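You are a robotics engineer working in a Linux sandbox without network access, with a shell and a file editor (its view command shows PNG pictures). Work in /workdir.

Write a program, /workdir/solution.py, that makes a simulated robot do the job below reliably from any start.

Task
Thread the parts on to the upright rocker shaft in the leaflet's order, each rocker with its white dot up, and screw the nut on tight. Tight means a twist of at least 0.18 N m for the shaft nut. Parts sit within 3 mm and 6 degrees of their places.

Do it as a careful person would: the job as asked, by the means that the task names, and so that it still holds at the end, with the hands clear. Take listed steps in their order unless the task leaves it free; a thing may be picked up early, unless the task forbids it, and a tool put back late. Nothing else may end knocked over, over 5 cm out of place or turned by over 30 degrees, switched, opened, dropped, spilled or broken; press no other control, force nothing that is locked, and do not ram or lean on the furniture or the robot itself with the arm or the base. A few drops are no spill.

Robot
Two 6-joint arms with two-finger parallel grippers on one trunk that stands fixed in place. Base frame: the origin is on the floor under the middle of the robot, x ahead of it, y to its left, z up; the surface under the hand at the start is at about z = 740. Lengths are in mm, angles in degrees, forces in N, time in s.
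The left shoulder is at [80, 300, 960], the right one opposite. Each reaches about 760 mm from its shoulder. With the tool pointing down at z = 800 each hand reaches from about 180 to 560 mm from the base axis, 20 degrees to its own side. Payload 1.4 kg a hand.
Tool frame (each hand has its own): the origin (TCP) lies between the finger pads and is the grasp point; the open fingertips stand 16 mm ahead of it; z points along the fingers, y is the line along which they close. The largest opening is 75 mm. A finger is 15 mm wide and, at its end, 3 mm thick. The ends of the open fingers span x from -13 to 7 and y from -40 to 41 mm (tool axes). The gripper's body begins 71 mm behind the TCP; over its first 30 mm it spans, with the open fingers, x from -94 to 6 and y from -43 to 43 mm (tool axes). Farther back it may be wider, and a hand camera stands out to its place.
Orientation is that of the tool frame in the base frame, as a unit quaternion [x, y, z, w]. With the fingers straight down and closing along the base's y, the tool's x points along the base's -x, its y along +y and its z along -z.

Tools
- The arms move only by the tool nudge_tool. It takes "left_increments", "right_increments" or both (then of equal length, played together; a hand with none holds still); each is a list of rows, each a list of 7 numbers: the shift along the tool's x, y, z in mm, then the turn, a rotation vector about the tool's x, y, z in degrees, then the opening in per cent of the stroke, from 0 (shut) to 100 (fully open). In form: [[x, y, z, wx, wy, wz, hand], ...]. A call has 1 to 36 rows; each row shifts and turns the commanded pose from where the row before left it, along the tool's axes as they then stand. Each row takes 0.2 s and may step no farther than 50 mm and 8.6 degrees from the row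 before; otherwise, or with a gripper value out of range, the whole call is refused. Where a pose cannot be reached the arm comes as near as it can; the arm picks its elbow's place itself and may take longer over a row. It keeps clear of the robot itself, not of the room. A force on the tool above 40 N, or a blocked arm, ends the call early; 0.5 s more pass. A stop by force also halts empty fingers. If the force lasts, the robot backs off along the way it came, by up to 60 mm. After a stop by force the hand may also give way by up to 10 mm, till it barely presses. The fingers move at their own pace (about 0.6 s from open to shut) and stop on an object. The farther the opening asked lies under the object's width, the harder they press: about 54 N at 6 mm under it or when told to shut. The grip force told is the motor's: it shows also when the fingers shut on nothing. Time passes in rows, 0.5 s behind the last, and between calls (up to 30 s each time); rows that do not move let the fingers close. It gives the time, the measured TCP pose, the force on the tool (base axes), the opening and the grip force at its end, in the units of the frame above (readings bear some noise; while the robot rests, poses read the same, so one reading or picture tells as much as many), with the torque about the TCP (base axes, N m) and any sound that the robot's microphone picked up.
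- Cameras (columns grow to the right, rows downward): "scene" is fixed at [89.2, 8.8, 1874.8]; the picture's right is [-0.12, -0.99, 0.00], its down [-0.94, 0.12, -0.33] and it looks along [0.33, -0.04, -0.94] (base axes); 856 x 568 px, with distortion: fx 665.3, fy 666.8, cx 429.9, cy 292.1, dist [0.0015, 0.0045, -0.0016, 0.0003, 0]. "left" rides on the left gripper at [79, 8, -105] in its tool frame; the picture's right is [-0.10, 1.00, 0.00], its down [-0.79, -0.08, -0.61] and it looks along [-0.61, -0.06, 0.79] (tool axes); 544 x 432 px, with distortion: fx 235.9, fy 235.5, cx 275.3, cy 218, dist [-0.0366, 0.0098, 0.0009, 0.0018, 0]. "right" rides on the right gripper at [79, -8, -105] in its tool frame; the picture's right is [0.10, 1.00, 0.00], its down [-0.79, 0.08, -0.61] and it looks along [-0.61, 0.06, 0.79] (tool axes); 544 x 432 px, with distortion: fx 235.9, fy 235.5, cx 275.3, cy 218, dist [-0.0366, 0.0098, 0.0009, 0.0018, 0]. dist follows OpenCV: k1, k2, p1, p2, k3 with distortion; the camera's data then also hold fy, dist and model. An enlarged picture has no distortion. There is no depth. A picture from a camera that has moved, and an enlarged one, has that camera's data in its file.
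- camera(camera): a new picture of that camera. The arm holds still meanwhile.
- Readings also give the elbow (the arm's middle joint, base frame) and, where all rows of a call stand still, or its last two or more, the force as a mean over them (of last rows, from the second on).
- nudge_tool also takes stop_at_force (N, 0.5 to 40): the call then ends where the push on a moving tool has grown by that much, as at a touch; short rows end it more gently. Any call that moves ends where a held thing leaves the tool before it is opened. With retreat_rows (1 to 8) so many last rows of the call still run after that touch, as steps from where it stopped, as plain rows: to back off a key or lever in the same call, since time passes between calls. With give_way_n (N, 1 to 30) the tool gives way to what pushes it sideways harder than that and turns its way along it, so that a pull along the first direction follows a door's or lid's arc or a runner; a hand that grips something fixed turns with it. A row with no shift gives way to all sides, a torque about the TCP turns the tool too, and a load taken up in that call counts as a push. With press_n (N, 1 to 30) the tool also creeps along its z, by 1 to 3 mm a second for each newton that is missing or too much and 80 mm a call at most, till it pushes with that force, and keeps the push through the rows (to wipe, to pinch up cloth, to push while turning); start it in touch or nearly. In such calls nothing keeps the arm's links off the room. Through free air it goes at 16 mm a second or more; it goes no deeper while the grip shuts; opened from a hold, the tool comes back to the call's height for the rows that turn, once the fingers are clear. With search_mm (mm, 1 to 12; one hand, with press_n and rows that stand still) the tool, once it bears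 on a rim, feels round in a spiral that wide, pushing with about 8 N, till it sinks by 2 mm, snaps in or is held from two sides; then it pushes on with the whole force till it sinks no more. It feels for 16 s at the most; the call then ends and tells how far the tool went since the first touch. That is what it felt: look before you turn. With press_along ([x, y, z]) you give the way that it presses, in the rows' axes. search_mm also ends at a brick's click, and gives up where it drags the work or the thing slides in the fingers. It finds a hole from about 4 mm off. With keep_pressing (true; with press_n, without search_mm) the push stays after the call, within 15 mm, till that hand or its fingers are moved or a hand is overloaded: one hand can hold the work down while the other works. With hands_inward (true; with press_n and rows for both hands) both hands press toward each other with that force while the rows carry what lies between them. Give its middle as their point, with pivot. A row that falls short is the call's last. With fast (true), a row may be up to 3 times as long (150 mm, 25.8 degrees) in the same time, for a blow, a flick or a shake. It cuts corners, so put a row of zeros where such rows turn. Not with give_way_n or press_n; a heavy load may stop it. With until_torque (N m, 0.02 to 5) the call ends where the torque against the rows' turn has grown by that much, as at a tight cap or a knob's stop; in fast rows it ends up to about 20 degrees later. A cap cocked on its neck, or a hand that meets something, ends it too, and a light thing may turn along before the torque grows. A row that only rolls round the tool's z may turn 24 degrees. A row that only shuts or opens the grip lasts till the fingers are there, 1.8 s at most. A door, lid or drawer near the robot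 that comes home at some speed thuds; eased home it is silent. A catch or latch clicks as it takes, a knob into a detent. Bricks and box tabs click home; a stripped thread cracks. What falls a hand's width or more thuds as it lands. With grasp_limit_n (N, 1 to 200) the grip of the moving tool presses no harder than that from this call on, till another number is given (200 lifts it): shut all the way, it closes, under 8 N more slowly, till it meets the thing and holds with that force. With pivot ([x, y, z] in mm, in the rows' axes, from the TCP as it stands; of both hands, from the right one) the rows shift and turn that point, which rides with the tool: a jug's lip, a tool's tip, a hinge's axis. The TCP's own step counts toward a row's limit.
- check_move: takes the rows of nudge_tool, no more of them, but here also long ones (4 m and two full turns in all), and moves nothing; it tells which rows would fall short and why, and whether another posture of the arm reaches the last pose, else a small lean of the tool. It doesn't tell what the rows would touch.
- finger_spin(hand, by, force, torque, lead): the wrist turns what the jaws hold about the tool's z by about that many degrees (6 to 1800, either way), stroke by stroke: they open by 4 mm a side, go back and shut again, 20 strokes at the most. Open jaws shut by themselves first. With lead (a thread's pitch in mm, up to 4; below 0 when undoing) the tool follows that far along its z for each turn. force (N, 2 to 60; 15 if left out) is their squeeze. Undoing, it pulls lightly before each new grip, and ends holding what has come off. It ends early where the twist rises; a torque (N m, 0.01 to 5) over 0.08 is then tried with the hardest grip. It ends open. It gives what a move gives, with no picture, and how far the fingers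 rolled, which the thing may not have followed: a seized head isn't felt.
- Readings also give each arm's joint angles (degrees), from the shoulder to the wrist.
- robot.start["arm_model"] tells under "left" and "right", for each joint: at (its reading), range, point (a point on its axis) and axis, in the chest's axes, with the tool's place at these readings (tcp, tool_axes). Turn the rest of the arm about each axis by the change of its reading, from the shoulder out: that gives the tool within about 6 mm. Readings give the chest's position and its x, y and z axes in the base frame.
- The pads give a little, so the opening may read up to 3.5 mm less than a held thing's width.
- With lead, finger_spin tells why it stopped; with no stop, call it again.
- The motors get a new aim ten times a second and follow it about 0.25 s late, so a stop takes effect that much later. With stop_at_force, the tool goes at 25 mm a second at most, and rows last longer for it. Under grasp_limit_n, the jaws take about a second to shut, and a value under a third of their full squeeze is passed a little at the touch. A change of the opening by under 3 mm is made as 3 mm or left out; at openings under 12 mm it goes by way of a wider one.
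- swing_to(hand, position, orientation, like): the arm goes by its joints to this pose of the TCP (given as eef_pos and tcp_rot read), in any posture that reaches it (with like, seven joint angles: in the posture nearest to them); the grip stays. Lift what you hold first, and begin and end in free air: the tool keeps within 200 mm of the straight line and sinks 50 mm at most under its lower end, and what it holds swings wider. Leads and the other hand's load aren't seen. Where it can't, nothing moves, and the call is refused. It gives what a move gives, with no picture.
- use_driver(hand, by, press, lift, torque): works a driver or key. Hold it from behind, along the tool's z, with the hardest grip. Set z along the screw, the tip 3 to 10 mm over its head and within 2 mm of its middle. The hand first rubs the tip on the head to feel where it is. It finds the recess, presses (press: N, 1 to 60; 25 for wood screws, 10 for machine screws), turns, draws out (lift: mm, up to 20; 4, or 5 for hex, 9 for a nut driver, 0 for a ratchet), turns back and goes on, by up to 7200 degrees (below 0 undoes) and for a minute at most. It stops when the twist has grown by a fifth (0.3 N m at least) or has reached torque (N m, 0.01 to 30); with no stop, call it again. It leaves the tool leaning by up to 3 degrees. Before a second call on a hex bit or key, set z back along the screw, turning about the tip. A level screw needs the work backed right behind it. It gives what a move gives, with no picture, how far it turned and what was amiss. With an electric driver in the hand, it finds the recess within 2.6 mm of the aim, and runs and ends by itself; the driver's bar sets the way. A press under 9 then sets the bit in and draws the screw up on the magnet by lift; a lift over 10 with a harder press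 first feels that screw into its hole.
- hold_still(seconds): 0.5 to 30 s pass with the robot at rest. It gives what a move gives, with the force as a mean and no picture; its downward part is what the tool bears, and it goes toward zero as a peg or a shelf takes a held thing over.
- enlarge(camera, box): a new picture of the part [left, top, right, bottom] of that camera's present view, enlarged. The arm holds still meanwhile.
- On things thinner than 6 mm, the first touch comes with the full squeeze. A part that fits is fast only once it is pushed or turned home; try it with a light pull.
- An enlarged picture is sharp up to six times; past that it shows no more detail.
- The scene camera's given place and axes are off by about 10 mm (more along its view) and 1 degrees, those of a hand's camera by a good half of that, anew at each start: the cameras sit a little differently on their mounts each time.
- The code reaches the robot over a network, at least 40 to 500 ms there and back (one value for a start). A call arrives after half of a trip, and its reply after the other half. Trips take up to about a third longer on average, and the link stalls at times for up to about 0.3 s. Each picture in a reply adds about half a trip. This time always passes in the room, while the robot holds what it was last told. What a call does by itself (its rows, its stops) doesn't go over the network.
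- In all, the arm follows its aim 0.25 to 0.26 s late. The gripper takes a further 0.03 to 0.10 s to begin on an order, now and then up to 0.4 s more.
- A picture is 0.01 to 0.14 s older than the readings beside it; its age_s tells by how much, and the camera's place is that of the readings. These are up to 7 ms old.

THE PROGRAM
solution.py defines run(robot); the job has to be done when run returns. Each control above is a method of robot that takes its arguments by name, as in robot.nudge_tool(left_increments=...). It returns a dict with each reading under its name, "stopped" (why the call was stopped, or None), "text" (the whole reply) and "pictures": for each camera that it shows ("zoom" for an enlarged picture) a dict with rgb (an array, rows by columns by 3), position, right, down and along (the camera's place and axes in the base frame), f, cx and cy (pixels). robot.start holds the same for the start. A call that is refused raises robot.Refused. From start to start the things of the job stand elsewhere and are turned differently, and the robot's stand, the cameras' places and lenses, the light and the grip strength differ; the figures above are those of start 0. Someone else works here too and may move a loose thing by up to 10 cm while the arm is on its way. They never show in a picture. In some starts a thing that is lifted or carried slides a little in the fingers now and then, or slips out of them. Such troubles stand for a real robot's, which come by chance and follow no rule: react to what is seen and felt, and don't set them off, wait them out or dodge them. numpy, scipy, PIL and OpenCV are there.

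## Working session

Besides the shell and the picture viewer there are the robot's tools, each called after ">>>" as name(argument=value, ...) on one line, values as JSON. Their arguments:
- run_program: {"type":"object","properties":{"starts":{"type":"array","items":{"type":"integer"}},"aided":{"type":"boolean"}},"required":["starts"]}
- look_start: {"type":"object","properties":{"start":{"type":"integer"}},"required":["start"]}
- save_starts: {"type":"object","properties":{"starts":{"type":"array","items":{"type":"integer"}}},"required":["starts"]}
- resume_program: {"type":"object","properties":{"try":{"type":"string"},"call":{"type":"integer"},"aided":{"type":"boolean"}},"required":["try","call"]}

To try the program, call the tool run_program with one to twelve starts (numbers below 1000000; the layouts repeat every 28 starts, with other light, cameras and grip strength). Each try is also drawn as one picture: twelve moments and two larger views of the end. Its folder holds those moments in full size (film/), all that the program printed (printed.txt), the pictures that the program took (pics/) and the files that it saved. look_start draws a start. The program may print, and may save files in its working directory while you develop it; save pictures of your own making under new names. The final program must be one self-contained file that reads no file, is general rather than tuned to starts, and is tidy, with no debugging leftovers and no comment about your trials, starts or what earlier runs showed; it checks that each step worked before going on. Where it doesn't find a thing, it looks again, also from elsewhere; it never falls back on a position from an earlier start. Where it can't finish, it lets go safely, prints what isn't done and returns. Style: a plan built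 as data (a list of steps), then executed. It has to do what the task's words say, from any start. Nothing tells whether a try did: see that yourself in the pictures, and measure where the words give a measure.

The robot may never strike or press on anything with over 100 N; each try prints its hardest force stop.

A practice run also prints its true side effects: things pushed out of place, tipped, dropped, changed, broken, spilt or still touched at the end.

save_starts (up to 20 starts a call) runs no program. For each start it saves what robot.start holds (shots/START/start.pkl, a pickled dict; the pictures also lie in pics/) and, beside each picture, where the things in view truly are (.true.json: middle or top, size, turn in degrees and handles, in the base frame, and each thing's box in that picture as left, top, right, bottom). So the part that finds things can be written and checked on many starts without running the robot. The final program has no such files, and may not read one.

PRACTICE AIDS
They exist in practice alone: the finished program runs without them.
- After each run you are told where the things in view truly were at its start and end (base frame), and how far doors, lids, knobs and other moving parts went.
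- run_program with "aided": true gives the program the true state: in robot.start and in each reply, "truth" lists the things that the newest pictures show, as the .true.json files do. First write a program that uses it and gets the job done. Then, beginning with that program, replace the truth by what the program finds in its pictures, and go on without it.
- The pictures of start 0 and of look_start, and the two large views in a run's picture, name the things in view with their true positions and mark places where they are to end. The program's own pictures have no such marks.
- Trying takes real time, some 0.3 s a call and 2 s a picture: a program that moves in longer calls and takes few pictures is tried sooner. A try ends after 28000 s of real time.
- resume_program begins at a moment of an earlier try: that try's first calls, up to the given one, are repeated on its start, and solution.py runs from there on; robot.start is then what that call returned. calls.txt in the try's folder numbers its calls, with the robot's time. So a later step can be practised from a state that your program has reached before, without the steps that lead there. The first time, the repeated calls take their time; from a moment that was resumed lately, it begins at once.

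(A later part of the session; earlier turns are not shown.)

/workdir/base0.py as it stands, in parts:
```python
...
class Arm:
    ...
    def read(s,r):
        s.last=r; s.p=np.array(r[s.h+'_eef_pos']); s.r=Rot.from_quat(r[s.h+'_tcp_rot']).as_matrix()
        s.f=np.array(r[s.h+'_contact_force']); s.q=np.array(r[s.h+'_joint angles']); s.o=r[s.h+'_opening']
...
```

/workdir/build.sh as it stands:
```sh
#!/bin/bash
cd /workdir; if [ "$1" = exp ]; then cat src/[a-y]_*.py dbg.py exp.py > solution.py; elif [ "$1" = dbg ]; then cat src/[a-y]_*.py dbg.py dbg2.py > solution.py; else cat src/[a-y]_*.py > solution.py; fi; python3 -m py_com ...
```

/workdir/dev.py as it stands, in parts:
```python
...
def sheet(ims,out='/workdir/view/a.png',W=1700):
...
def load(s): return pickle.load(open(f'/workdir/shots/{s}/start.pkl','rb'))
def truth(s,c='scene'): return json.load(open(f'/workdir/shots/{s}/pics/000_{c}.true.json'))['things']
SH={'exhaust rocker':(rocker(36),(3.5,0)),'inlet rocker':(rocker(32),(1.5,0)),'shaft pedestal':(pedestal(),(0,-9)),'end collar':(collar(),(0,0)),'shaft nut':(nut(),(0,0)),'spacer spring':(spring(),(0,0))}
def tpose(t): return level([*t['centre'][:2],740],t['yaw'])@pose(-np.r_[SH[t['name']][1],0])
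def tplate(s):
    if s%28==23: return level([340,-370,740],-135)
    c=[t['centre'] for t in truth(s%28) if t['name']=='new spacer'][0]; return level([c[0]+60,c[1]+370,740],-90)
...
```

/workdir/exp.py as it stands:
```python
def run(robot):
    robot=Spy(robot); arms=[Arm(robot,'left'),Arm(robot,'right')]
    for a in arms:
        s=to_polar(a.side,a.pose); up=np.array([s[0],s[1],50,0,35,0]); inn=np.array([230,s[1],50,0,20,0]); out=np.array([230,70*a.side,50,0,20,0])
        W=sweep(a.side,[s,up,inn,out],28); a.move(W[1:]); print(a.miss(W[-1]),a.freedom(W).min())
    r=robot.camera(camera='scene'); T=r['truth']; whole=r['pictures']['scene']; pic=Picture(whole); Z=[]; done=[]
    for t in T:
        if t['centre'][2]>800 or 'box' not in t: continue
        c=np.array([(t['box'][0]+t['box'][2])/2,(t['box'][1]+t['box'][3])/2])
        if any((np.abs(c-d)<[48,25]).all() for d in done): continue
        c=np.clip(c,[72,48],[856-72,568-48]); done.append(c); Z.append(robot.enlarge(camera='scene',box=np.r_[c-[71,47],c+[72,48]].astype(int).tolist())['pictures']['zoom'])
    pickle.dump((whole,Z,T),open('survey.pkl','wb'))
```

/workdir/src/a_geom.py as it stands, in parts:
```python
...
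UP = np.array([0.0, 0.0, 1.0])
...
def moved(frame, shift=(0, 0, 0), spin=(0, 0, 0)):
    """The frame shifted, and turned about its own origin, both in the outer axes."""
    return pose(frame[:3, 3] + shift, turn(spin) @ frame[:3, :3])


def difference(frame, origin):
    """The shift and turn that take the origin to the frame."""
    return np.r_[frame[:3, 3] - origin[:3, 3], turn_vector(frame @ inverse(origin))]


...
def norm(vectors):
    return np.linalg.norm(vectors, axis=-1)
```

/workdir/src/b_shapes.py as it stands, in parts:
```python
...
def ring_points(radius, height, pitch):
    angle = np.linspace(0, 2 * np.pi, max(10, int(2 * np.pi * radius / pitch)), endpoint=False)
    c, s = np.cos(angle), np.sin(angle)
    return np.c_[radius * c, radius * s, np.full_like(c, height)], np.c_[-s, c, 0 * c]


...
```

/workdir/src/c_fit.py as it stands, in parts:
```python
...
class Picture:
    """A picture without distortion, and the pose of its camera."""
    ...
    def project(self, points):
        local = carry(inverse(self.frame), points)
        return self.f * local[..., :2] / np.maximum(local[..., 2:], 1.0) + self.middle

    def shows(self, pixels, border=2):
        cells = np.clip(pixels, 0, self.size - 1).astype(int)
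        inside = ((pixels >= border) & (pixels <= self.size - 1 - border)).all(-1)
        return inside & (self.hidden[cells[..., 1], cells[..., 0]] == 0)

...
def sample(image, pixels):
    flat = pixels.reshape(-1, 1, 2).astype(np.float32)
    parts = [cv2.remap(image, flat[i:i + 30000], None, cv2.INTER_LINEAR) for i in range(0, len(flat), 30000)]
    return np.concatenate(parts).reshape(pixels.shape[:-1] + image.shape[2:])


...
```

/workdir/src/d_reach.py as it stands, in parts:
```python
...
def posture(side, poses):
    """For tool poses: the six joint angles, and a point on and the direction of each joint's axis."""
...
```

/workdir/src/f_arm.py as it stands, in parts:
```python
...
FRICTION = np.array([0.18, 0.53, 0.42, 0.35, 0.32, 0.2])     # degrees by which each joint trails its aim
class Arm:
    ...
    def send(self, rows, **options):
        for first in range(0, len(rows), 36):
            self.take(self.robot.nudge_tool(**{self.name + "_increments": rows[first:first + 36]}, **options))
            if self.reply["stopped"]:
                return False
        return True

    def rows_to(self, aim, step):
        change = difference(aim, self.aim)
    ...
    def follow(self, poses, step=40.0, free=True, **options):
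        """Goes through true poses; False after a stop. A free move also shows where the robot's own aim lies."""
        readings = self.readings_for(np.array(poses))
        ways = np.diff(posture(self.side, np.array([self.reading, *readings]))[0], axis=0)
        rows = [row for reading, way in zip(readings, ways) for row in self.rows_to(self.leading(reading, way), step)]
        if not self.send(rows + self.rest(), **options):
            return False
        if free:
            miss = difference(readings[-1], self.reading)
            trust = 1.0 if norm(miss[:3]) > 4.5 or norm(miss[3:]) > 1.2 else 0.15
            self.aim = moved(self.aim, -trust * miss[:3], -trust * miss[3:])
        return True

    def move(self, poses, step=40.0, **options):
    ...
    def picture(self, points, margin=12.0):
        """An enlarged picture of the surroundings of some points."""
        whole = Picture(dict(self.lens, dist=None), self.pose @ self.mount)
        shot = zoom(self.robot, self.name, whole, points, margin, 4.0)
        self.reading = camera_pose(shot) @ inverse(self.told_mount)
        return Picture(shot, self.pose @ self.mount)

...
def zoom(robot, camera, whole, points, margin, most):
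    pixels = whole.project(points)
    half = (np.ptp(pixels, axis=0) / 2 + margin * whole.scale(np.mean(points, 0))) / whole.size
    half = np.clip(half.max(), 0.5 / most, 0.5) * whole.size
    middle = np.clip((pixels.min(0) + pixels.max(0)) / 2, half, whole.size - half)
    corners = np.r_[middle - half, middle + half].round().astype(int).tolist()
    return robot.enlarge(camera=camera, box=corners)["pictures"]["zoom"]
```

>>> run_program(starts=[23,21,5,0,35,41], aided=true)

```text
start 23: the program ran to its end; ended at 11 s after 3 calls; force stops 0; side effects: none; picture: runs/016_start23/film.png
truly, at the start (base frame, mm): inlet rocker middle [606.0, -245.0, 747.0], turned 95.0 degrees; shaft pedestal middle [452.0, -129.0, 749.0], turned -173.0 degrees; exhaust rocker middle [399.0, -235.0, 747.0], turned 30.0 degrees; spacer spring middle [686.0, -309.0, 750.0], turned 41.0 degrees; inlet rocker middle [333.0, -420.0, 747.0], turned 125.0 degrees; shaft pedestal middle [383.0, -583.0, 749.0], turned 11.0 degrees; exhaust rocker middle [240.0, -320.0, 747.0], turned 174.0 degrees; spacer spring middle [439.0, -430.0, 750.0], turned -47.0 degrees; inlet rocker middle [592.0, -360.0, 747.0], turned -115.0 degrees; shaft pedestal middle [410.0, -486.0, 749.0], turned -33.0 degrees; exhaust rocker middle [250.0, -533.0, 747.0], turned 148.0 degrees; end collar middle [271.0, -206.0, 744.0], turned -177.0 degrees; shaft nut middle [291.0, -474.0, 747.0], turned -56.0 degrees; new nozzle middle [145.0, -612.0, 767.0], turned 45.0 degrees; rusty spacer middle [216.0, -682.0, 746.0], turned 45.0 degrees; sooty nozzle middle [166.0, -746.0, 767.0], turned 45.0 degrees
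truly, at the end (base frame, mm): inlet rocker middle [606.0, -245.0, 747.0], turned 95.0 degrees; shaft pedestal middle [452.0, -129.0, 749.0], turned -173.0 degrees; exhaust rocker middle [399.0, -235.0, 747.0], turned 30.0 degrees; spacer spring middle [686.0, -309.0, 750.0], turned 41.0 degrees; inlet rocker middle [333.0, -420.0, 747.0], turned 125.0 degrees; shaft pedestal middle [383.0, -583.0, 749.0], turned 11.0 degrees; exhaust rocker middle [240.0, -320.0, 747.0], turned 174.0 degrees; spacer spring middle [439.0, -430.0, 750.0], turned -47.0 degrees; inlet rocker middle [592.0, -360.0, 747.0], turned -115.0 degrees; shaft pedestal middle [410.0, -486.0, 749.0], turned -33.0 degrees; exhaust rocker middle [250.0, -533.0, 747.0], turned 148.0 degrees; end collar middle [271.0, -206.0, 744.0], turned -177.0 degrees; shaft nut middle [291.0, -474.0, 747.0], turned -56.0 degrees; new nozzle middle [145.0, -612.0, 767.0], turned 45.0 degrees; new spacer middle [81.0, -548.0, 746.0], turned 45.0 degrees; rusty spacer middle [216.0, -682.0, 746.0], turned 45.0 degrees
[ 2.06  2.73  1.9   0.53 -0.33 -0.37] 15.771541035233454
[-3.34 -0.93  0.    0.18  0.08 -0.36] 15.771541035233454

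start 21: the program ran to its end; ended at 12 s after 3 calls; force stops 0; side effects: none; picture: runs/016_start21/film.png
truly, at the start (base frame, mm): inlet rocker middle [280.0, -168.0, 747.0], turned 158.0 degrees; shaft pedestal middle [276.0, 186.0, 749.0], turned 129.0 degrees; exhaust rocker middle [523.0, -23.0, 747.0], turned 136.0 degrees; spacer spring middle [308.0, 23.0, 750.0], turned 31.0 degrees; inlet rocker middle [437.0, 257.0, 747.0], turned -144.0 degrees; shaft pedestal middle [586.0, -179.0, 749.0], turned -103.0 degrees; exhaust rocker middle [378.0, -72.0, 747.0], turned -22.0 degrees; spacer spring middle [522.0, -201.0, 750.0], turned -28.0 degrees; inlet rocker middle [446.0, 160.0, 747.0], turned -84.0 degrees; shaft pedestal middle [544.0, 239.0, 749.0], turned 44.0 degrees; exhaust rocker middle [546.0, 58.0, 747.0], turned -177.0 degrees; end collar middle [320.0, 82.0, 744.0], turned -105.0 degrees; shaft nut middle [479.0, -113.0, 747.0], turned 102.0 degrees; new nozzle middle [435.0, -330.0, 767.0], turned 90.0 degrees; new spacer middle [345.0, -330.0, 746.0], turned 90.0 degrees; rusty spacer middle [535.0, -330.0, 746.0], turned 90.0 degrees
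truly, at the end (base frame, mm): inlet rocker middle [280.0, -168.0, 747.0], turned 158.0 degrees; shaft pedestal middle [276.0, 186.0, 749.0], turned 129.0 degrees; exhaust rocker middle [523.0, -23.0, 747.0], turned 136.0 degrees; spacer spring middle [308.0, 23.0, 750.0], turned 31.0 degrees; inlet rocker middle [437.0, 257.0, 747.0], turned -144.0 degrees; shaft pedestal middle [586.0, -179.0, 749.0], turned -103.0 degrees; exhaust rocker middle [378.0, -72.0, 747.0], turned -22.0 degrees; spacer spring middle [522.0, -201.0, 750.0], turned -28.0 degrees; inlet rocker middle [446.0, 160.0, 747.0], turned -84.0 degrees; shaft pedestal middle [544.0, 239.0, 749.0], turned 44.0 degrees; exhaust rocker middle [546.0, 58.0, 747.0], turned -177.0 degrees; end collar middle [320.0, 82.0, 744.0], turned -105.0 degrees; shaft nut middle [479.0, -113.0, 747.0], turned 102.0 degrees; new spacer middle [345.0, -330.0, 746.0], turned 90.0 degrees; right spares cupboard door middle [479.0, 688.0, 920.0], turned to 0.0 degrees (shut 0.0, open 105.0); new nozzle middle [435.0, -330.0, 767.0], turned 90.0 degrees
truly, parts that move: right spares cupboard door turns from 0 (shut) to 105 (open) degrees: 0 at the start, 0 to 0 on the way, 0 at the end
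[-1.44 -0.97 -3.1  -0.5   0.05 -0.08] 15.771541035233454
[ 1.26  0.67 -1.1   0.79 -0.25  0.47] 15.771541035233454

start 5: the program ran to its end; ended at 12 s after 3 calls; force stops 0; side effects: none; picture: runs/016_start5/film.png
truly, at the start (base frame, mm): inlet rocker middle [507.0, 150.0, 747.0], turned -83.0 degrees; shaft pedestal middle [441.0, 193.0, 749.0], turned -119.0 degrees; exhaust rocker middle [558.0, -87.0, 747.0], turned 44.0 degrees; spacer spring middle [378.0, -4.0, 750.0], turned 160.0 degrees; inlet rocker middle [642.0, 117.0, 747.0], turned -8.0 degrees; shaft pedestal middle [491.0, -233.0, 749.0], turned 111.0 degrees; exhaust rocker middle [449.0, -42.0, 747.0], turned 154.0 degrees; spacer spring middle [726.0, 169.0, 750.0], turned 118.0 degrees; inlet rocker middle [674.0, -20.0, 747.0], turned 87.0 degrees; shaft pedestal middle [545.0, 280.0, 749.0], turned 27.0 degrees; exhaust rocker middle [447.0, -142.0, 747.0], turned 148.0 degrees; end collar middle [424.0, -249.0, 744.0], turned 153.0 degrees; shaft nut middle [454.0, 100.0, 747.0], turned -24.0 degrees; new spacer middle [495.0, -330.0, 746.0], turned 90.0 degrees; new nozzle middle [585.0, -330.0, 767.0], turned 90.0 degrees; rusty spacer middle [685.0, -330.0, 746.0], turned 90.0 degrees
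truly, at the end (base frame, mm): inlet rocker middle [507.0, 150.0, 747.0], turned -83.0 degrees; shaft pedestal middle [441.0, 193.0, 749.0], turned -119.0 degrees; exhaust rocker middle [558.0, -87.0, 747.0], turned 44.0 degrees; spacer spring middle [378.0, -4.0, 750.0], turned 160.0 degrees; inlet rocker middle [642.0, 117.0, 747.0], turned -8.0 degrees; shaft pedestal middle [491.0, -233.0, 749.0], turned 111.0 degrees; exhaust rocker middle [449.0, -42.0, 747.0], turned 154.0 degrees; spacer spring middle [726.0, 169.0, 750.0], turned 118.0 degrees; inlet rocker middle [674.0, -20.0, 747.0], turned 87.0 degrees; shaft pedestal middle [545.0, 280.0, 749.0], turned 27.0 degrees; exhaust rocker middle [447.0, -142.0, 747.0], turned 148.0 degrees; end collar middle [424.0, -249.0, 744.0], turned 153.0 degrees; shaft nut middle [454.0, 100.0, 747.0], turned -24.0 degrees
[-0.84 -3.57 -1.9  -0.41  0.08  0.09] 15.771541035233454
[-0.84  1.07 -2.3   0.69  0.02 -0.25] 15.771541035233454

start 0: the program ran to its end; ended at 11 s after 3 calls; force stops 0; side effects: none; picture: runs/016_start0/film.png
truly, at the start (base frame, mm): inlet rocker middle [346.0, -67.0, 747.0], turned -80.0 degrees; shaft pedestal middle [657.0, -161.0, 749.0], turned -23.0 degrees; exhaust rocker middle [399.0, -400.0, 747.0], turned 170.0 degrees; spacer spring middle [352.0, 98.0, 750.0], turned -87.0 degrees; inlet rocker middle [493.0, 109.0, 747.0], turned 135.0 degrees; shaft pedestal middle [484.0, -419.0, 749.0], turned -110.0 degrees; exhaust rocker middle [451.0, -292.0, 747.0], turned 150.0 degrees; spacer spring middle [420.0, -33.0, 750.0], turned -115.0 degrees; inlet rocker middle [486.0, 9.0, 747.0], turned -66.0 degrees; shaft pedestal middle [649.0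, 25.0, 749.0], turned -65.0 degrees; exhaust rocker middle [587.0, -348.0, 747.0], turned 113.0 degrees; end collar middle [573.0, -224.0, 744.0], turned 168.0 degrees; shaft nut middle [329.0, -185.0, 747.0], turned -61.0 degrees; new spacer middle [445.0, -480.0, 746.0], turned 90.0 degrees; new nozzle middle [535.0, -480.0, 767.0], turned 90.0 degrees; right spares cupboard door middle [579.0, 538.0, 920.0], turned to 0.0 degrees (shut 0.0, open 105.0)
truly, at the end (base frame, mm): inlet rocker middle [346.0, -67.0, 747.0], turned -80.0 degrees; shaft pedestal middle [657.0, -161.0, 749.0], turned -23.0 degrees; exhaust rocker middle [399.0, -400.0, 747.0], turned 170.0 degrees; spacer spring middle [352.0, 98.0, 750.0], turned -87.0 degrees; inlet rocker middle [493.0, 109.0, 747.0], turned 135.0 degrees; shaft pedestal middle [484.0, -419.0, 749.0], turned -110.0 degrees; exhaust rocker middle [451.0, -292.0, 747.0], turned 150.0 degrees; spacer spring middle [420.0, -33.0, 750.0], turned -115.0 degrees; inlet rocker middle [486.0, 9.0, 747.0], turned -66.0 degrees; shaft pedestal middle [649.0, 25.0, 749.0], turned -65.0 degrees; exhaust rocker middle [587.0, -348.0, 747.0], turned 113.0 degrees; end collar middle [573.0, -224.0, 744.0], turned 168.0 degrees; shaft nut middle [329.0, -185.0, 747.0], turned -61.0 degrees; new spacer middle [445.0, -480.0, 746.0], turned 90.0 degrees; right spares cupboard door middle [579.0, 538.0, 920.0], turned to 0.0 degrees (shut 0.0, open 105.0)
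truly, parts that move: right spares cupboard door turns from 0 (shut) to 105 (open) degrees: 0 at the start, 0 to 0 on the way, 0 at the end
[ 1.56  1.53 -0.1   0.04 -0.26 -0.29] 15.771541035233454
[-1.84 -2.23  0.1   0.01 -0.02  0.16] 15.771541035233454

start 35: the program ran to its end; ended at 11 s after 3 calls; force stops 0; side effects: none; picture: runs/016_start35/film.png
truly, at the start (base frame, mm): inlet rocker middle [312.0, -110.0, 747.0], turned 91.0 degrees; shaft pedestal middle [512.0, 102.0, 749.0], turned -69.0 degrees; exhaust rocker middle [376.0, -352.0, 747.0], turned 130.0 degrees; spacer spring middle [596.0, -223.0, 750.0], turned 17.0 degrees; inlet rocker middle [308.0, 29.0, 747.0], turned -92.0 degrees; shaft pedestal middle [572.0, -134.0, 749.0], turned -34.0 degrees; exhaust rocker middle [346.0, -211.0, 747.0], turned 88.0 degrees; spacer spring middle [518.0, -358.0, 750.0], turned 145.0 degrees; inlet rocker middle [384.0, -86.0, 747.0], turned -61.0 degrees; shaft pedestal middle [491.0, 12.0, 749.0], turned 101.0 degrees; exhaust rocker middle [474.0, -244.0, 747.0], turned -26.0 degrees; end collar middle [550.0, -263.0, 744.0], turned 75.0 degrees; shaft nut middle [390.0, -425.0, 747.0], turned -96.0 degrees; new spacer middle [395.0, -480.0, 746.0], turned 90.0 degrees; new nozzle middle [485.0, -480.0, 767.0], turned 90.0 degrees; rusty spacer middle [585.0, -480.0, 746.0], turned 90.0 degrees
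truly, at the end (base frame, mm): inlet rocker middle [312.0, -110.0, 747.0], turned 91.0 degrees; shaft pedestal middle [512.0, 102.0, 749.0], turned -69.0 degrees; exhaust rocker middle [376.0, -352.0, 747.0], turned 130.0 degrees; spacer spring middle [596.0, -223.0, 750.0], turned 17.0 degrees; inlet rocker middle [308.0, 29.0, 747.0], turned -92.0 degrees; shaft pedestal middle [572.0, -134.0, 749.0], turned -34.0 degrees; exhaust rocker middle [346.0, -211.0, 747.0], turned 88.0 degrees; spacer spring middle [518.0, -358.0, 750.0], turned 145.0 degrees; inlet rocker middle [384.0, -86.0, 747.0], turned -61.0 degrees; shaft pedestal middle [491.0, 12.0, 749.0], turned 101.0 degrees; exhaust rocker middle [474.0, -244.0, 747.0], turned -26.0 degrees; end collar middle [550.0, -263.0, 744.0], turned 75.0 degrees; shaft nut middle [390.0, -425.0, 747.0], turned -96.0 degrees; new spacer middle [395.0, -480.0, 746.0], turned 90.0 degrees; right spares cupboard door middle [529.0, 538.0, 920.0], turned to 0.0 degrees (shut 0.0, open 105.0); new nozzle middle [485.0, -480.0, 767.0], turned 90.0 degrees
truly, parts that move: right spares cupboard door turns from 0 (shut) to 105 (open) degrees: 0 at the start, 0 to 0 on the way, 0 at the end
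[-1.64 -3.17  0.   -0.21 -0.05  0.18] 15.771541035233454
[ 2.76  0.27 -2.4   0.41 -0.01  0.34] 15.771541035233454

start 41: the program ran to its end; ended at 11 s after 3 calls; force stops 0; side effects: none; picture: runs/016_start41/film.png
truly, at the start (base frame, mm): inlet rocker middle [316.0, 102.0, 747.0], turned 129.0 degrees; shaft pedestal middle [602.0, 298.0, 749.0], turned 81.0 degrees; exhaust rocker middle [400.0, -164.0, 747.0], turned -88.0 degrees; spacer spring middle [355.0, -11.0, 750.0], turned -56.0 degrees; inlet rocker middle [372.0, 235.0, 747.0], turned -57.0 degrees; shaft pedestal middle [486.0, 241.0, 749.0], turned 29.0 degrees; exhaust rocker middle [296.0, -185.0, 747.0], turned -167.0 degrees; spacer spring middle [272.0, 196.0, 750.0], turned -153.0 degrees; inlet rocker middle [583.0, 70.0, 747.0], turned -38.0 degrees; shaft pedestal middle [479.0, 317.0, 749.0], turned 105.0 degrees; exhaust rocker middle [549.0, -12.0, 747.0], turned 140.0 degrees; end collar middle [617.0, -83.0, 744.0], turned -93.0 degrees; shaft nut middle [338.0, -63.0, 747.0], turned -178.0 degrees; new nozzle middle [435.0, -280.0, 767.0], turned 90.0 degrees; new spacer middle [345.0, -280.0, 746.0], turned 90.0 degrees; rusty spacer middle [535.0, -280.0, 746.0], turned 90.0 degrees
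truly, at the end (base frame, mm): inlet rocker middle [316.0, 102.0, 747.0], turned 129.0 degrees; shaft pedestal middle [602.0, 298.0, 749.0], turned 81.0 degrees; exhaust rocker middle [400.0, -164.0, 747.0], turned -88.0 degrees; spacer spring middle [355.0, -11.0, 750.0], turned -56.0 degrees; inlet rocker middle [372.0, 235.0, 747.0], turned -57.0 degrees; shaft pedestal middle [486.0, 241.0, 749.0], turned 29.0 degrees; exhaust rocker middle [296.0, -185.0, 747.0], turned -167.0 degrees; spacer spring middle [272.0, 196.0, 750.0], turned -153.0 degrees; inlet rocker middle [583.0, 70.0, 747.0], turned -38.0 degrees; shaft pedestal middle [479.0, 317.0, 749.0], turned 105.0 degrees; exhaust rocker middle [549.0, -12.0, 747.0], turned 140.0 degrees; end collar middle [617.0, -83.0, 744.0], turned -93.0 degrees; shaft nut middle [338.0, -63.0, 747.0], turned -178.0 degrees; new spacer middle [345.0, -280.0, 746.0], turned 90.0 degrees; right spares cupboard door middle [479.0, 738.0, 920.0], turned to 0.0 degrees (shut 0.0, open 105.0); scrap tray middle [405.0, -700.0, 755.0], turned -90.0 degrees
truly, parts that move: right spares cupboard door turns from 0 (shut) to 105 (open) degrees: 0 at the start, 0 to 0 on the way, 0 at the end
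[-3.04 -5.47 -1.5  -0.58  0.22  0.46] 15.771541035233454
[ 2.66  0.77 -2.1   0.16  0.06  0.48] 15.771541035233454
```

```bash
cd /workdir && python3 - <<'E'
s=open('/workdir/src/f_arm.py').read()
old=s[s.index("        if free:\n"):s.index("        return True\n\n    def move")]
new='''        if free:
            miss = difference(readings[-1], self.reading)
            lead = np.diff(posture(self.side, np.array([self.reading, self.aim]))[0], axis=0)
            trust = 1.0 if (np.abs(lead) > FRICTION + 0.7).any() else 0.1
            self.aim = moved(self.aim, -trust * miss[:3], -trust * miss[3:])
'''
open('/workdir/src/f_arm.py','w').write(s.replace(old,new))
E
cat > t19.py <<'E'
from dev import *
sheet([pickle.load(open(f'runs/016_start{s}/survey.pkl','rb'))[0]['rgb'][:,:,::-1] for s in (23,21,5,0,35,41)],W=1712)
print(pickle.load(open(f'runs/016_start0/survey.pkl','rb'))[2][0])
E
python3 t19.py
```

```text
{'name': 'inlet rocker', 'centre': [346.0, -67.0, 747.0], 'size': [71.0, 27.0, 14.0], 'yaw': -80.0, 'tilt': 0, 'foot_top_z': [740.0, 754.0]}
```

View /workdir/view/a.png

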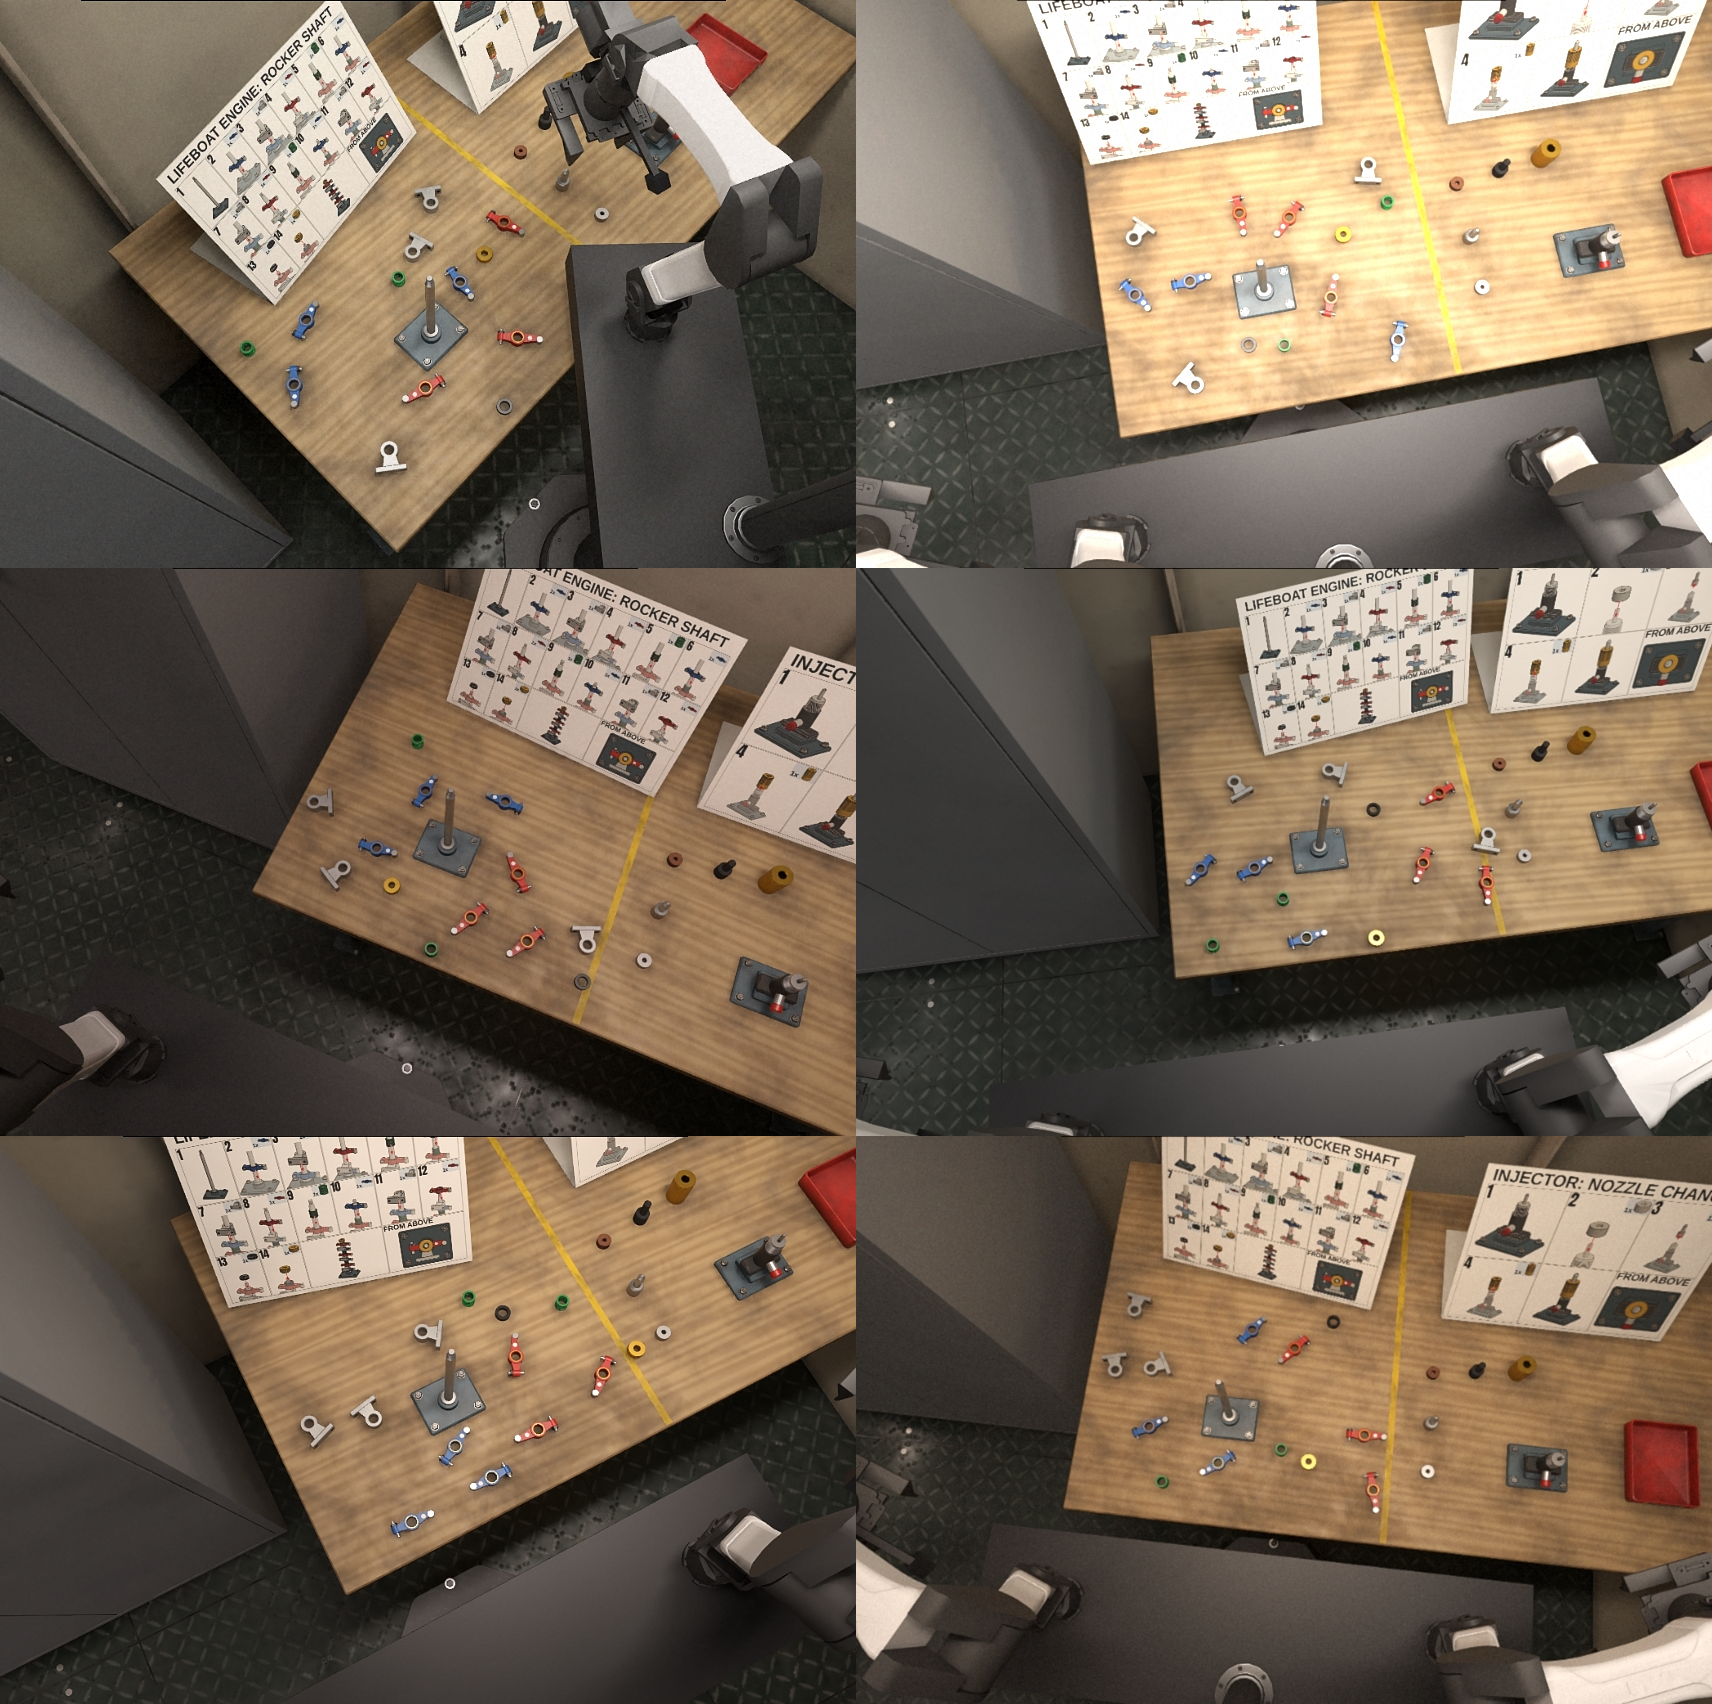

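```bash
cd /workdir && cat > src/g_chart.py <<'E'


# ---------------------------------------------------------------- the bench from above

TABLE, CELL = 740.0, 2.0
CELLS = np.stack(np.meshgrid(np.arange(60, 960, CELL), np.arange(-900, 560, CELL), [TABLE + 8], indexing="ij"), -1)[:, :, 0]


def cell_of(points):
    cells = np.round((np.asarray(points)[..., :2] - CELLS[0, 0, :2]) / CELL).astype(int)
    return tuple(np.moveaxis(np.clip(cells, 0, np.array(CELLS.shape[:2]) - 1), -1, 0))


def tones(rgb):
    """Redness, yellowness and brightness, on scales where wood varies by less than one."""
    red, green, blue = np.moveaxis(np.log(rgb.astype(np.float32) + 10), -1, 0)
    return np.stack([(red - green) / 0.11, (green - blue) / 0.13, (red + green + blue) / 1.5], -1)


def largest(mask):
    labels, _ = ndimage.label(mask)
    return labels == np.bincount(labels[mask], minlength=2).argmax()


class Chart:
    """Where a picture shows bare wood, and where something lies on it."""

    def __init__(self, picture):
        pixels = picture.project(CELLS)
        self.seen = picture.shows(pixels)
        colour = tones(sample(cv2.GaussianBlur(picture.rgb, (0, 0), 0.5), pixels))
        middle = self.seen & (norm((CELLS[..., :2] - [450, -150]) / [200, 350]) < 1)
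        warm = colour[middle & (colour[..., 1] > np.percentile(colour[middle][:, 1], 50))]
        wood = largest(self.seen & (norm((colour - np.median(warm, 0)) * [1, 1, 0.7]) < 1.3))
        for _ in range(3):
            weight = cv2.GaussianBlur(wood.astype(np.float32), (0, 0), 10)
            usual = cv2.GaussianBlur(colour * wood[..., None], (0, 0), 10) / (weight[..., None] + 1e-6)
            wood = self.seen & (weight > 0.02) & (norm(colour - usual) < 1)
            wood &= largest(ndimage.binary_dilation(wood, iterations=5))
        labels, _ = ndimage.label(wood)
        self.wood = wood & (np.bincount(labels.ravel())[labels] * CELL ** 2 > 450)
        self.girth = ndimage.distance_transform_edt(~self.wood) * CELL

    def lumps(self, least, most):
        """The middles of things on the wood whose half width lies in this range."""
        smooth = cv2.GaussianBlur(self.girth, (0, 0), 1)
        peaks = (smooth == ndimage.maximum_filter(smooth, 11)) & self.seen & (self.girth >= least) & (self.girth <= most)
        return CELLS[peaks][np.argsort(-smooth[peaks])] - 8 * UP
E
cat > t19.py <<'E'
from dev import *
def show(shot,T):
    pic=Picture(shot); t=time.time(); c=Chart(pic); dt=time.time()-t; im=sample(pic.rgb,pic.project(CELLS))[:,:,::-1].copy(); im[c.wood]=im[c.wood]//3
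    L=c.lumps(8,22)
    for p in L: cv2.circle(im,tuple(map(int,cell_of(p)[::-1])),2,(0,255,0),-1)
    for p in c.lumps(28,50): cv2.circle(im,tuple(map(int,cell_of(p)[::-1])),4,(255,0,255),-1)
    print(len(L),round(dt,2),end='; '); return im[::-1,::-1][:410,80:640].copy()
if sys.argv[1]=='p': ims=[show(*pickle.load(open(f'runs/016_start{s}/survey.pkl','rb'))[::2]) for s in (23,21,5,0,35,41)]
else: ims=[show(load(int(s))['pictures']['scene'],None) for s in sys.argv[1:]]
sheet(ims,W=1700)
E
python3 t19.py p
```

```text
33 0.16; 71 0.15; 114 0.15; 89 0.16; 264 0.14; 178 0.15; 
```

View /workdir/view/a.png

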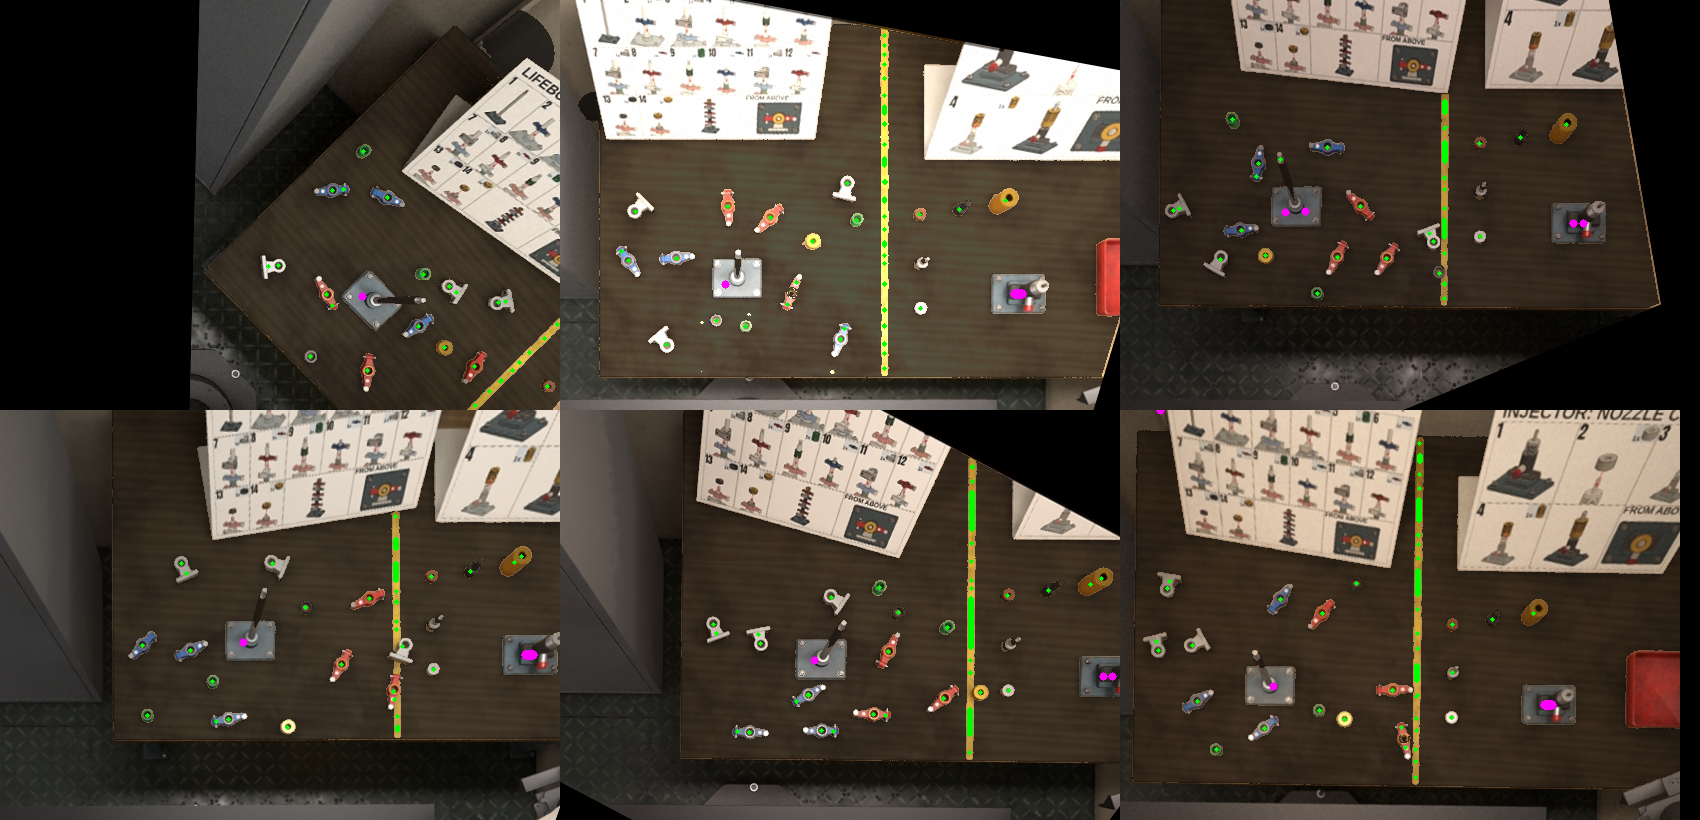

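```bash
cd /workdir && python3 - <<'E'
s=open('/workdir/src/g_chart.py').read()
i=s.index("        labels, _ = ndimage.label(wood)\n")
s=s[:i]+'''        labels, _ = ndimage.label(ndimage.binary_opening(wood, iterations=2))
        self.wood = (labels > 0) & (np.bincount(labels.ravel())[labels] * CELL ** 2 > 450)
        self.girth = cv2.GaussianBlur(ndimage.distance_transform_edt(~self.wood) * CELL, (0, 0), 1)

    def lumps(self, least, most):
        """(place, half width) of the things on the wood whose half width lies in this range; lines don't count."""
        peaks = (self.girth == ndimage.maximum_filter(self.girth, 11)) & self.seen
        peaks &= (self.girth >= least) & (self.girth <= most)
        found = []
        for place, girth in sorted(zip(CELLS[peaks] - 8 * UP, self.girth[peaks]), key=lambda lump: -lump[1]):
            ring = self.girth[cell_of(place + ring_points(16 + girth, 0, (16 + girth) * np.pi / 18.1)[0])]
            if np.minimum(ring[:18], ring[18:]).max() < girth - 1.8 and all(norm(place - p) > 15 for p, _ in found):
                found.append((place, girth))
        return found
'''
open('/workdir/src/g_chart.py','w').write(s)
s=open('/workdir/t19.py').read()
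s=s.replace("L=c.lumps(8,22)","L=c.lumps(4,22)").replace("for p in L: cv2.circle(im,tuple(map(int,cell_of(p)[::-1])),2,(0,255,0),-1)","for p,g in L: cv2.circle(im,tuple(map(int,cell_of(p)[::-1])),2,(0,255,0) if g>7.5 else (255,255,0),-1)").replace("for p in c.lumps(28,50)","for p,g in c.lumps(24,50)")
open('/workdir/t19.py','w').write(s)
E
python3 t19.py p
cat > t20.py <<'E'
from dev import *
for s in range(28):
    c=Chart(Picture(load(s)['pictures']['scene'])); L=c.lumps(4,22); P=np.array([p for p,g in L]); out=[]
    T=[t for t in truth(s) if t['name'] in SH]; big=c.lumps(24,50); pl=tplate(s)[:3,3]
    d=[P[norm(P-tpose(t)[:3,3]).argmin()]-tpose(t)[:3,3] for t in T]; off=np.median(d,0)
    for t in T:
        e=norm(P-tpose(t)[:3,3]-off); out.append(f"{t['name'][0]}{t['name'][-1]}{L[e.argmin()][1]:.0f}" if e.min()<14 else '--')
    print(s,len(L),off[:2],' '.join(out),'plate',[(round(norm(p-pl-off)),round(g)) for p,g in big])
E
python3 t20.py
```

```text
22 0.17; 23 0.16; 20 0.16; 25 0.16; 26 0.16; 23 0.16; 0 17 [-6.06  7.52] ir13 sl14 -- sg11 ir13 -- er15 sg11 ir14 sl13 -- er11 st14 plate [(566, 39), (550, 39), (9, 39)]
1 19 [ 9. 12.] ir13 sl13 er13 sg11 ir14 -- er13 sg12 ir14 sl14 er14 er11 st13 plate [(559, 41), (8, 40)]
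2 17 [9.09 9.16] ir14 sl13 er13 sg11 ir16 sl13 er13 sg11 ir13 sl14 er14 er11 st14 plate [(13, 38)]
3 24 [ 40.72 -22.44] ir13 sl14 er12 sg12 ir14 sl12 er12 sg11 ir14 sl13 er12 -- st14 plate [(12, 37)]
4 25 [-9.79  2.  ] ir14 sl12 er12 sg11 -- sl12 -- sg11 ir13 sl12 er13 er10 st12 plate [(38, 28), (28, 25)]
5 17 [-8.82  7.  ] ir14 sl13 er13 sg11 ir14 -- er13 sg11 ir14 sl13 er13 er13 st14 plate [(578, 40), (11, 37)]
6 21 [-5.   -7.39] ir14 sl12 er12 sg11 ir13 sl12 er13 sg11 ir12 sl12 er12 er11 st14 plate [(8, 40)]
7 19 [-5.27 -3.31] ir14 sl14 er13 sg12 ir13 sl14 er13 -- ir13 sl14 er14 er11 -- plate [(11, 41)]
8 21 [20.36 -1.79] ir13 sl13 er13 sg11 ir15 sl13 er14 sg11 ir13 sl13 er14 er11 st14 plate [(13, 40)]
9 17 [15.47 13.  ] ir13 sl13 -- sg11 ir14 sl13 -- sg11 ir15 sl13 er13 er11 st14 plate [(371, 47), (12, 37), (18, 35)]
10 23 [-20.69  -3.  ] ir13 sl13 er12 sg11 ir14 sl12 er12 sg11 ir13 sl13 er13 er10 st13 plate [(16, 33), (17, 32)]
11 21 [-0.29  0.47] ir13 sl13 er10 sg11 ir14 sl14 er14 sg11 ir14 sl13 er13 er11 -- plate [(601, 39), (27, 27), (27, 26)]
12 16 [  5.39 -19.  ] ir14 sl13 er12 sg10 ir14 -- er17 sg11 ir13 sl13 er13 er10 st14 plate [(14, 38)]
13 21 [18.36  3.  ] ir12 sl13 er13 sg11 ir14 sl13 -- sg11 ir14 -- er13 er11 st12 plate [(5, 41)]
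14 18 [  8.37 -13.5 ] -- -- er13 sg11 -- sl17 er13 -- ir13 sl15 er13 er12 st14 plate [(553, 49), (14, 40), (444, 33), (405, 27), (407, 25)]
15 19 [-14.29  20.28] ir12 sl13 er13 sg12 ir14 sl13 er10 sg11 ir13 sl13 -- er11 -- plate [(8, 41)]
16 21 [-21. -10.] ir13 sl13 er14 sg11 ir13 sl12 er13 sg11 ir12 -- er14 er11 st14 plate [(25, 28), (26, 26)]
17 26 [-31.64  -6.63] ir12 sl13 er13 sg12 ir12 sl13 er13 sg12 ir13 sl13 er15 er11 st14 plate [(19, 35), (258, 31)]
18 24 [13.44 -8.  ] ir13 sl13 er13 sg12 ir13 -- er13 sg11 ir14 sl12 er13 er10 st12 plate [(3, 41)]
19 22 [-11. -16.] ir13 sl13 er12 sg12 ir13 sl13 er13 sg11 ir13 sl13 er14 er11 st14 plate [(4, 39)]
20 23 [17.06 10.58] ir14 sl13 er13 sg12 ir13 sl13 er12 sg11 ir14 sl13 er13 er11 st14 plate [(549, 41), (583, 41), (6, 41)]
21 18 [-2.    5.02] ir13 sl13 er13 sg10 -- sl12 er9 sg11 ir13 sl13 er13 er10 st14 plate [(5, 39)]
22 23 [ 6.75 23.1 ] ir14 sl13 er13 sg12 ir14 sl13 er14 sg11 ir13 sl13 er13 er11 st13 plate [(12, 37), (14, 36), (657, 31), (648, 31), (640, 31)]
23 21 [-26.97 -16.  ] ir13 sl12 er13 sg11 ir13 sl13 er14 sg11 ir13 sl12 er15 er11 st14 plate [(76, 35)]
24 22 [ 1.7 -9. ] ir13 sl13 er14 sg11 ir15 sl13 er13 sg11 ir14 sl13 er14 er11 st14 plate [(699, 41), (689, 41), (9, 39)]
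25 21 [ 37.29 -25.07] ir13 sl13 er14 sg11 ir12 sl13 -- sg12 ir14 sl13 er14 er12 -- plate [(11, 40)]
26 18 [-8.37 -9.  ] ir12 -- er13 sg11 ir14 sl13 er12 sg11 ir13 sl12 er13 er10 st14 plate [(9, 39), (282, 30)]
27 20 [25.75  8.71] ir13 sl12 er12 sg11 ir13 sl12 er15 sg11 -- sl12 er13 er12 st14 plate [(5, 41)]
```

View /workdir/view/a.png

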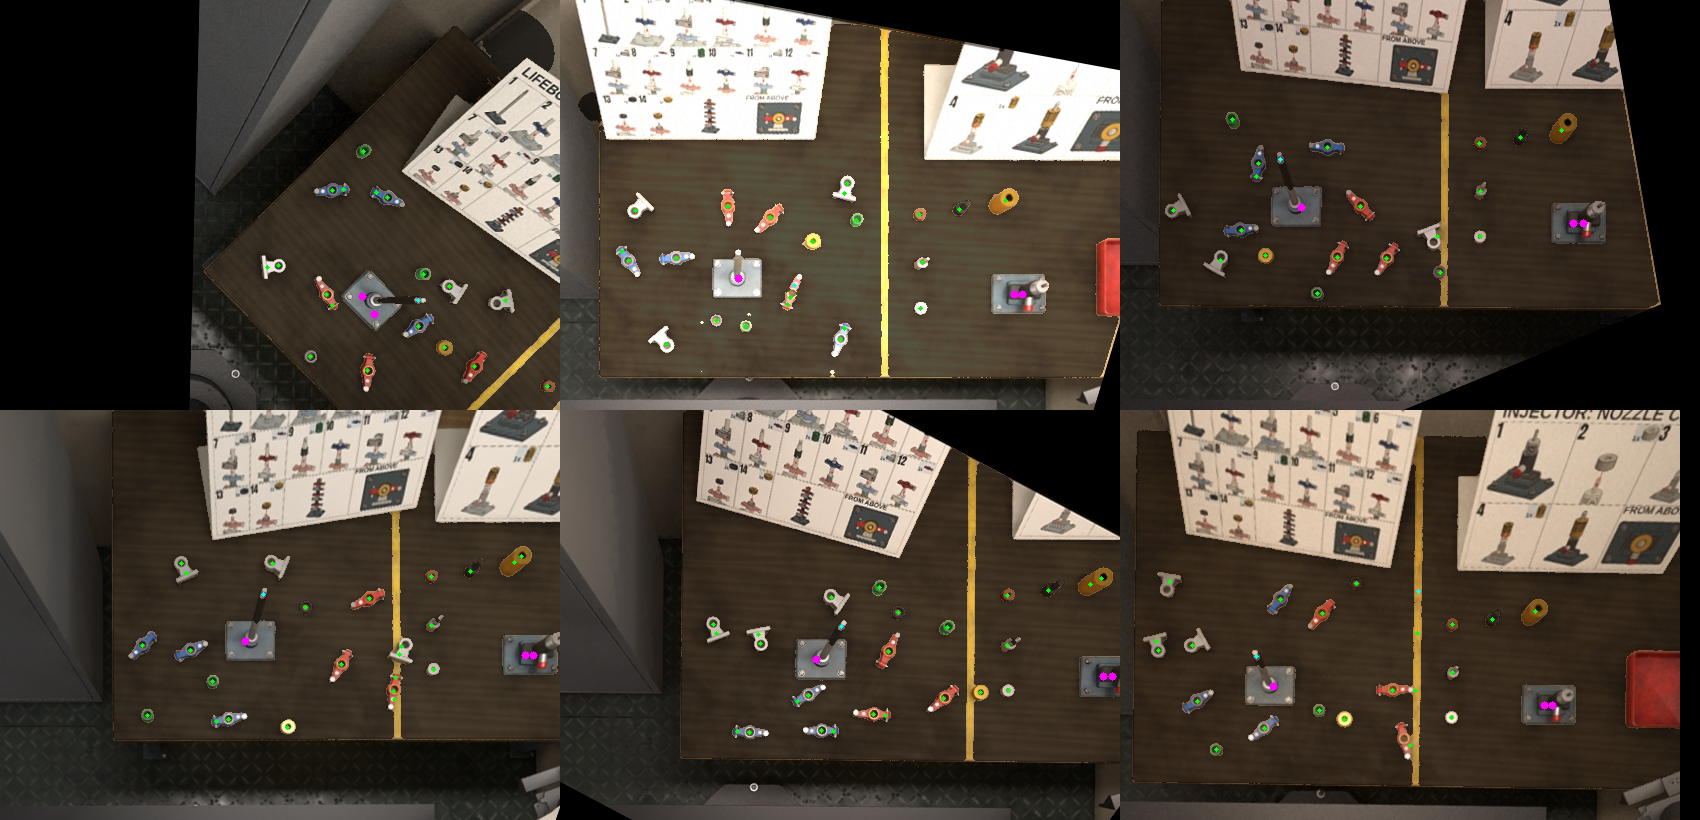

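```bash
cd /workdir && sed -i 's|(red - green) / 0.11|(red - green) / 0.095|' src/g_chart.py && python3 - <<'E'
s=open('/workdir/exp.py').read()
i=s.index("    for t in T:"); j=s.index("    pickle.dump")
s=s[:i]+'''    ch=Chart(pic)
    for p,g in ch.lumps(24,50): Z.append(zoom(robot,'scene',pic,[p,p+230*UP],70,6))
    for p,g in ch.lumps(7,22):
        if not any(Picture(z).shows(Picture(z).project(p+ring_points(50,0,30)[0])).all() for z in Z if z['f']>3500): Z.append(zoom(robot,'scene',pic,[p],10,6))
'''+s[j:]
open('/workdir/exp.py','w').write(s)
E
./build.sh exp
```

```text
(no output)
```

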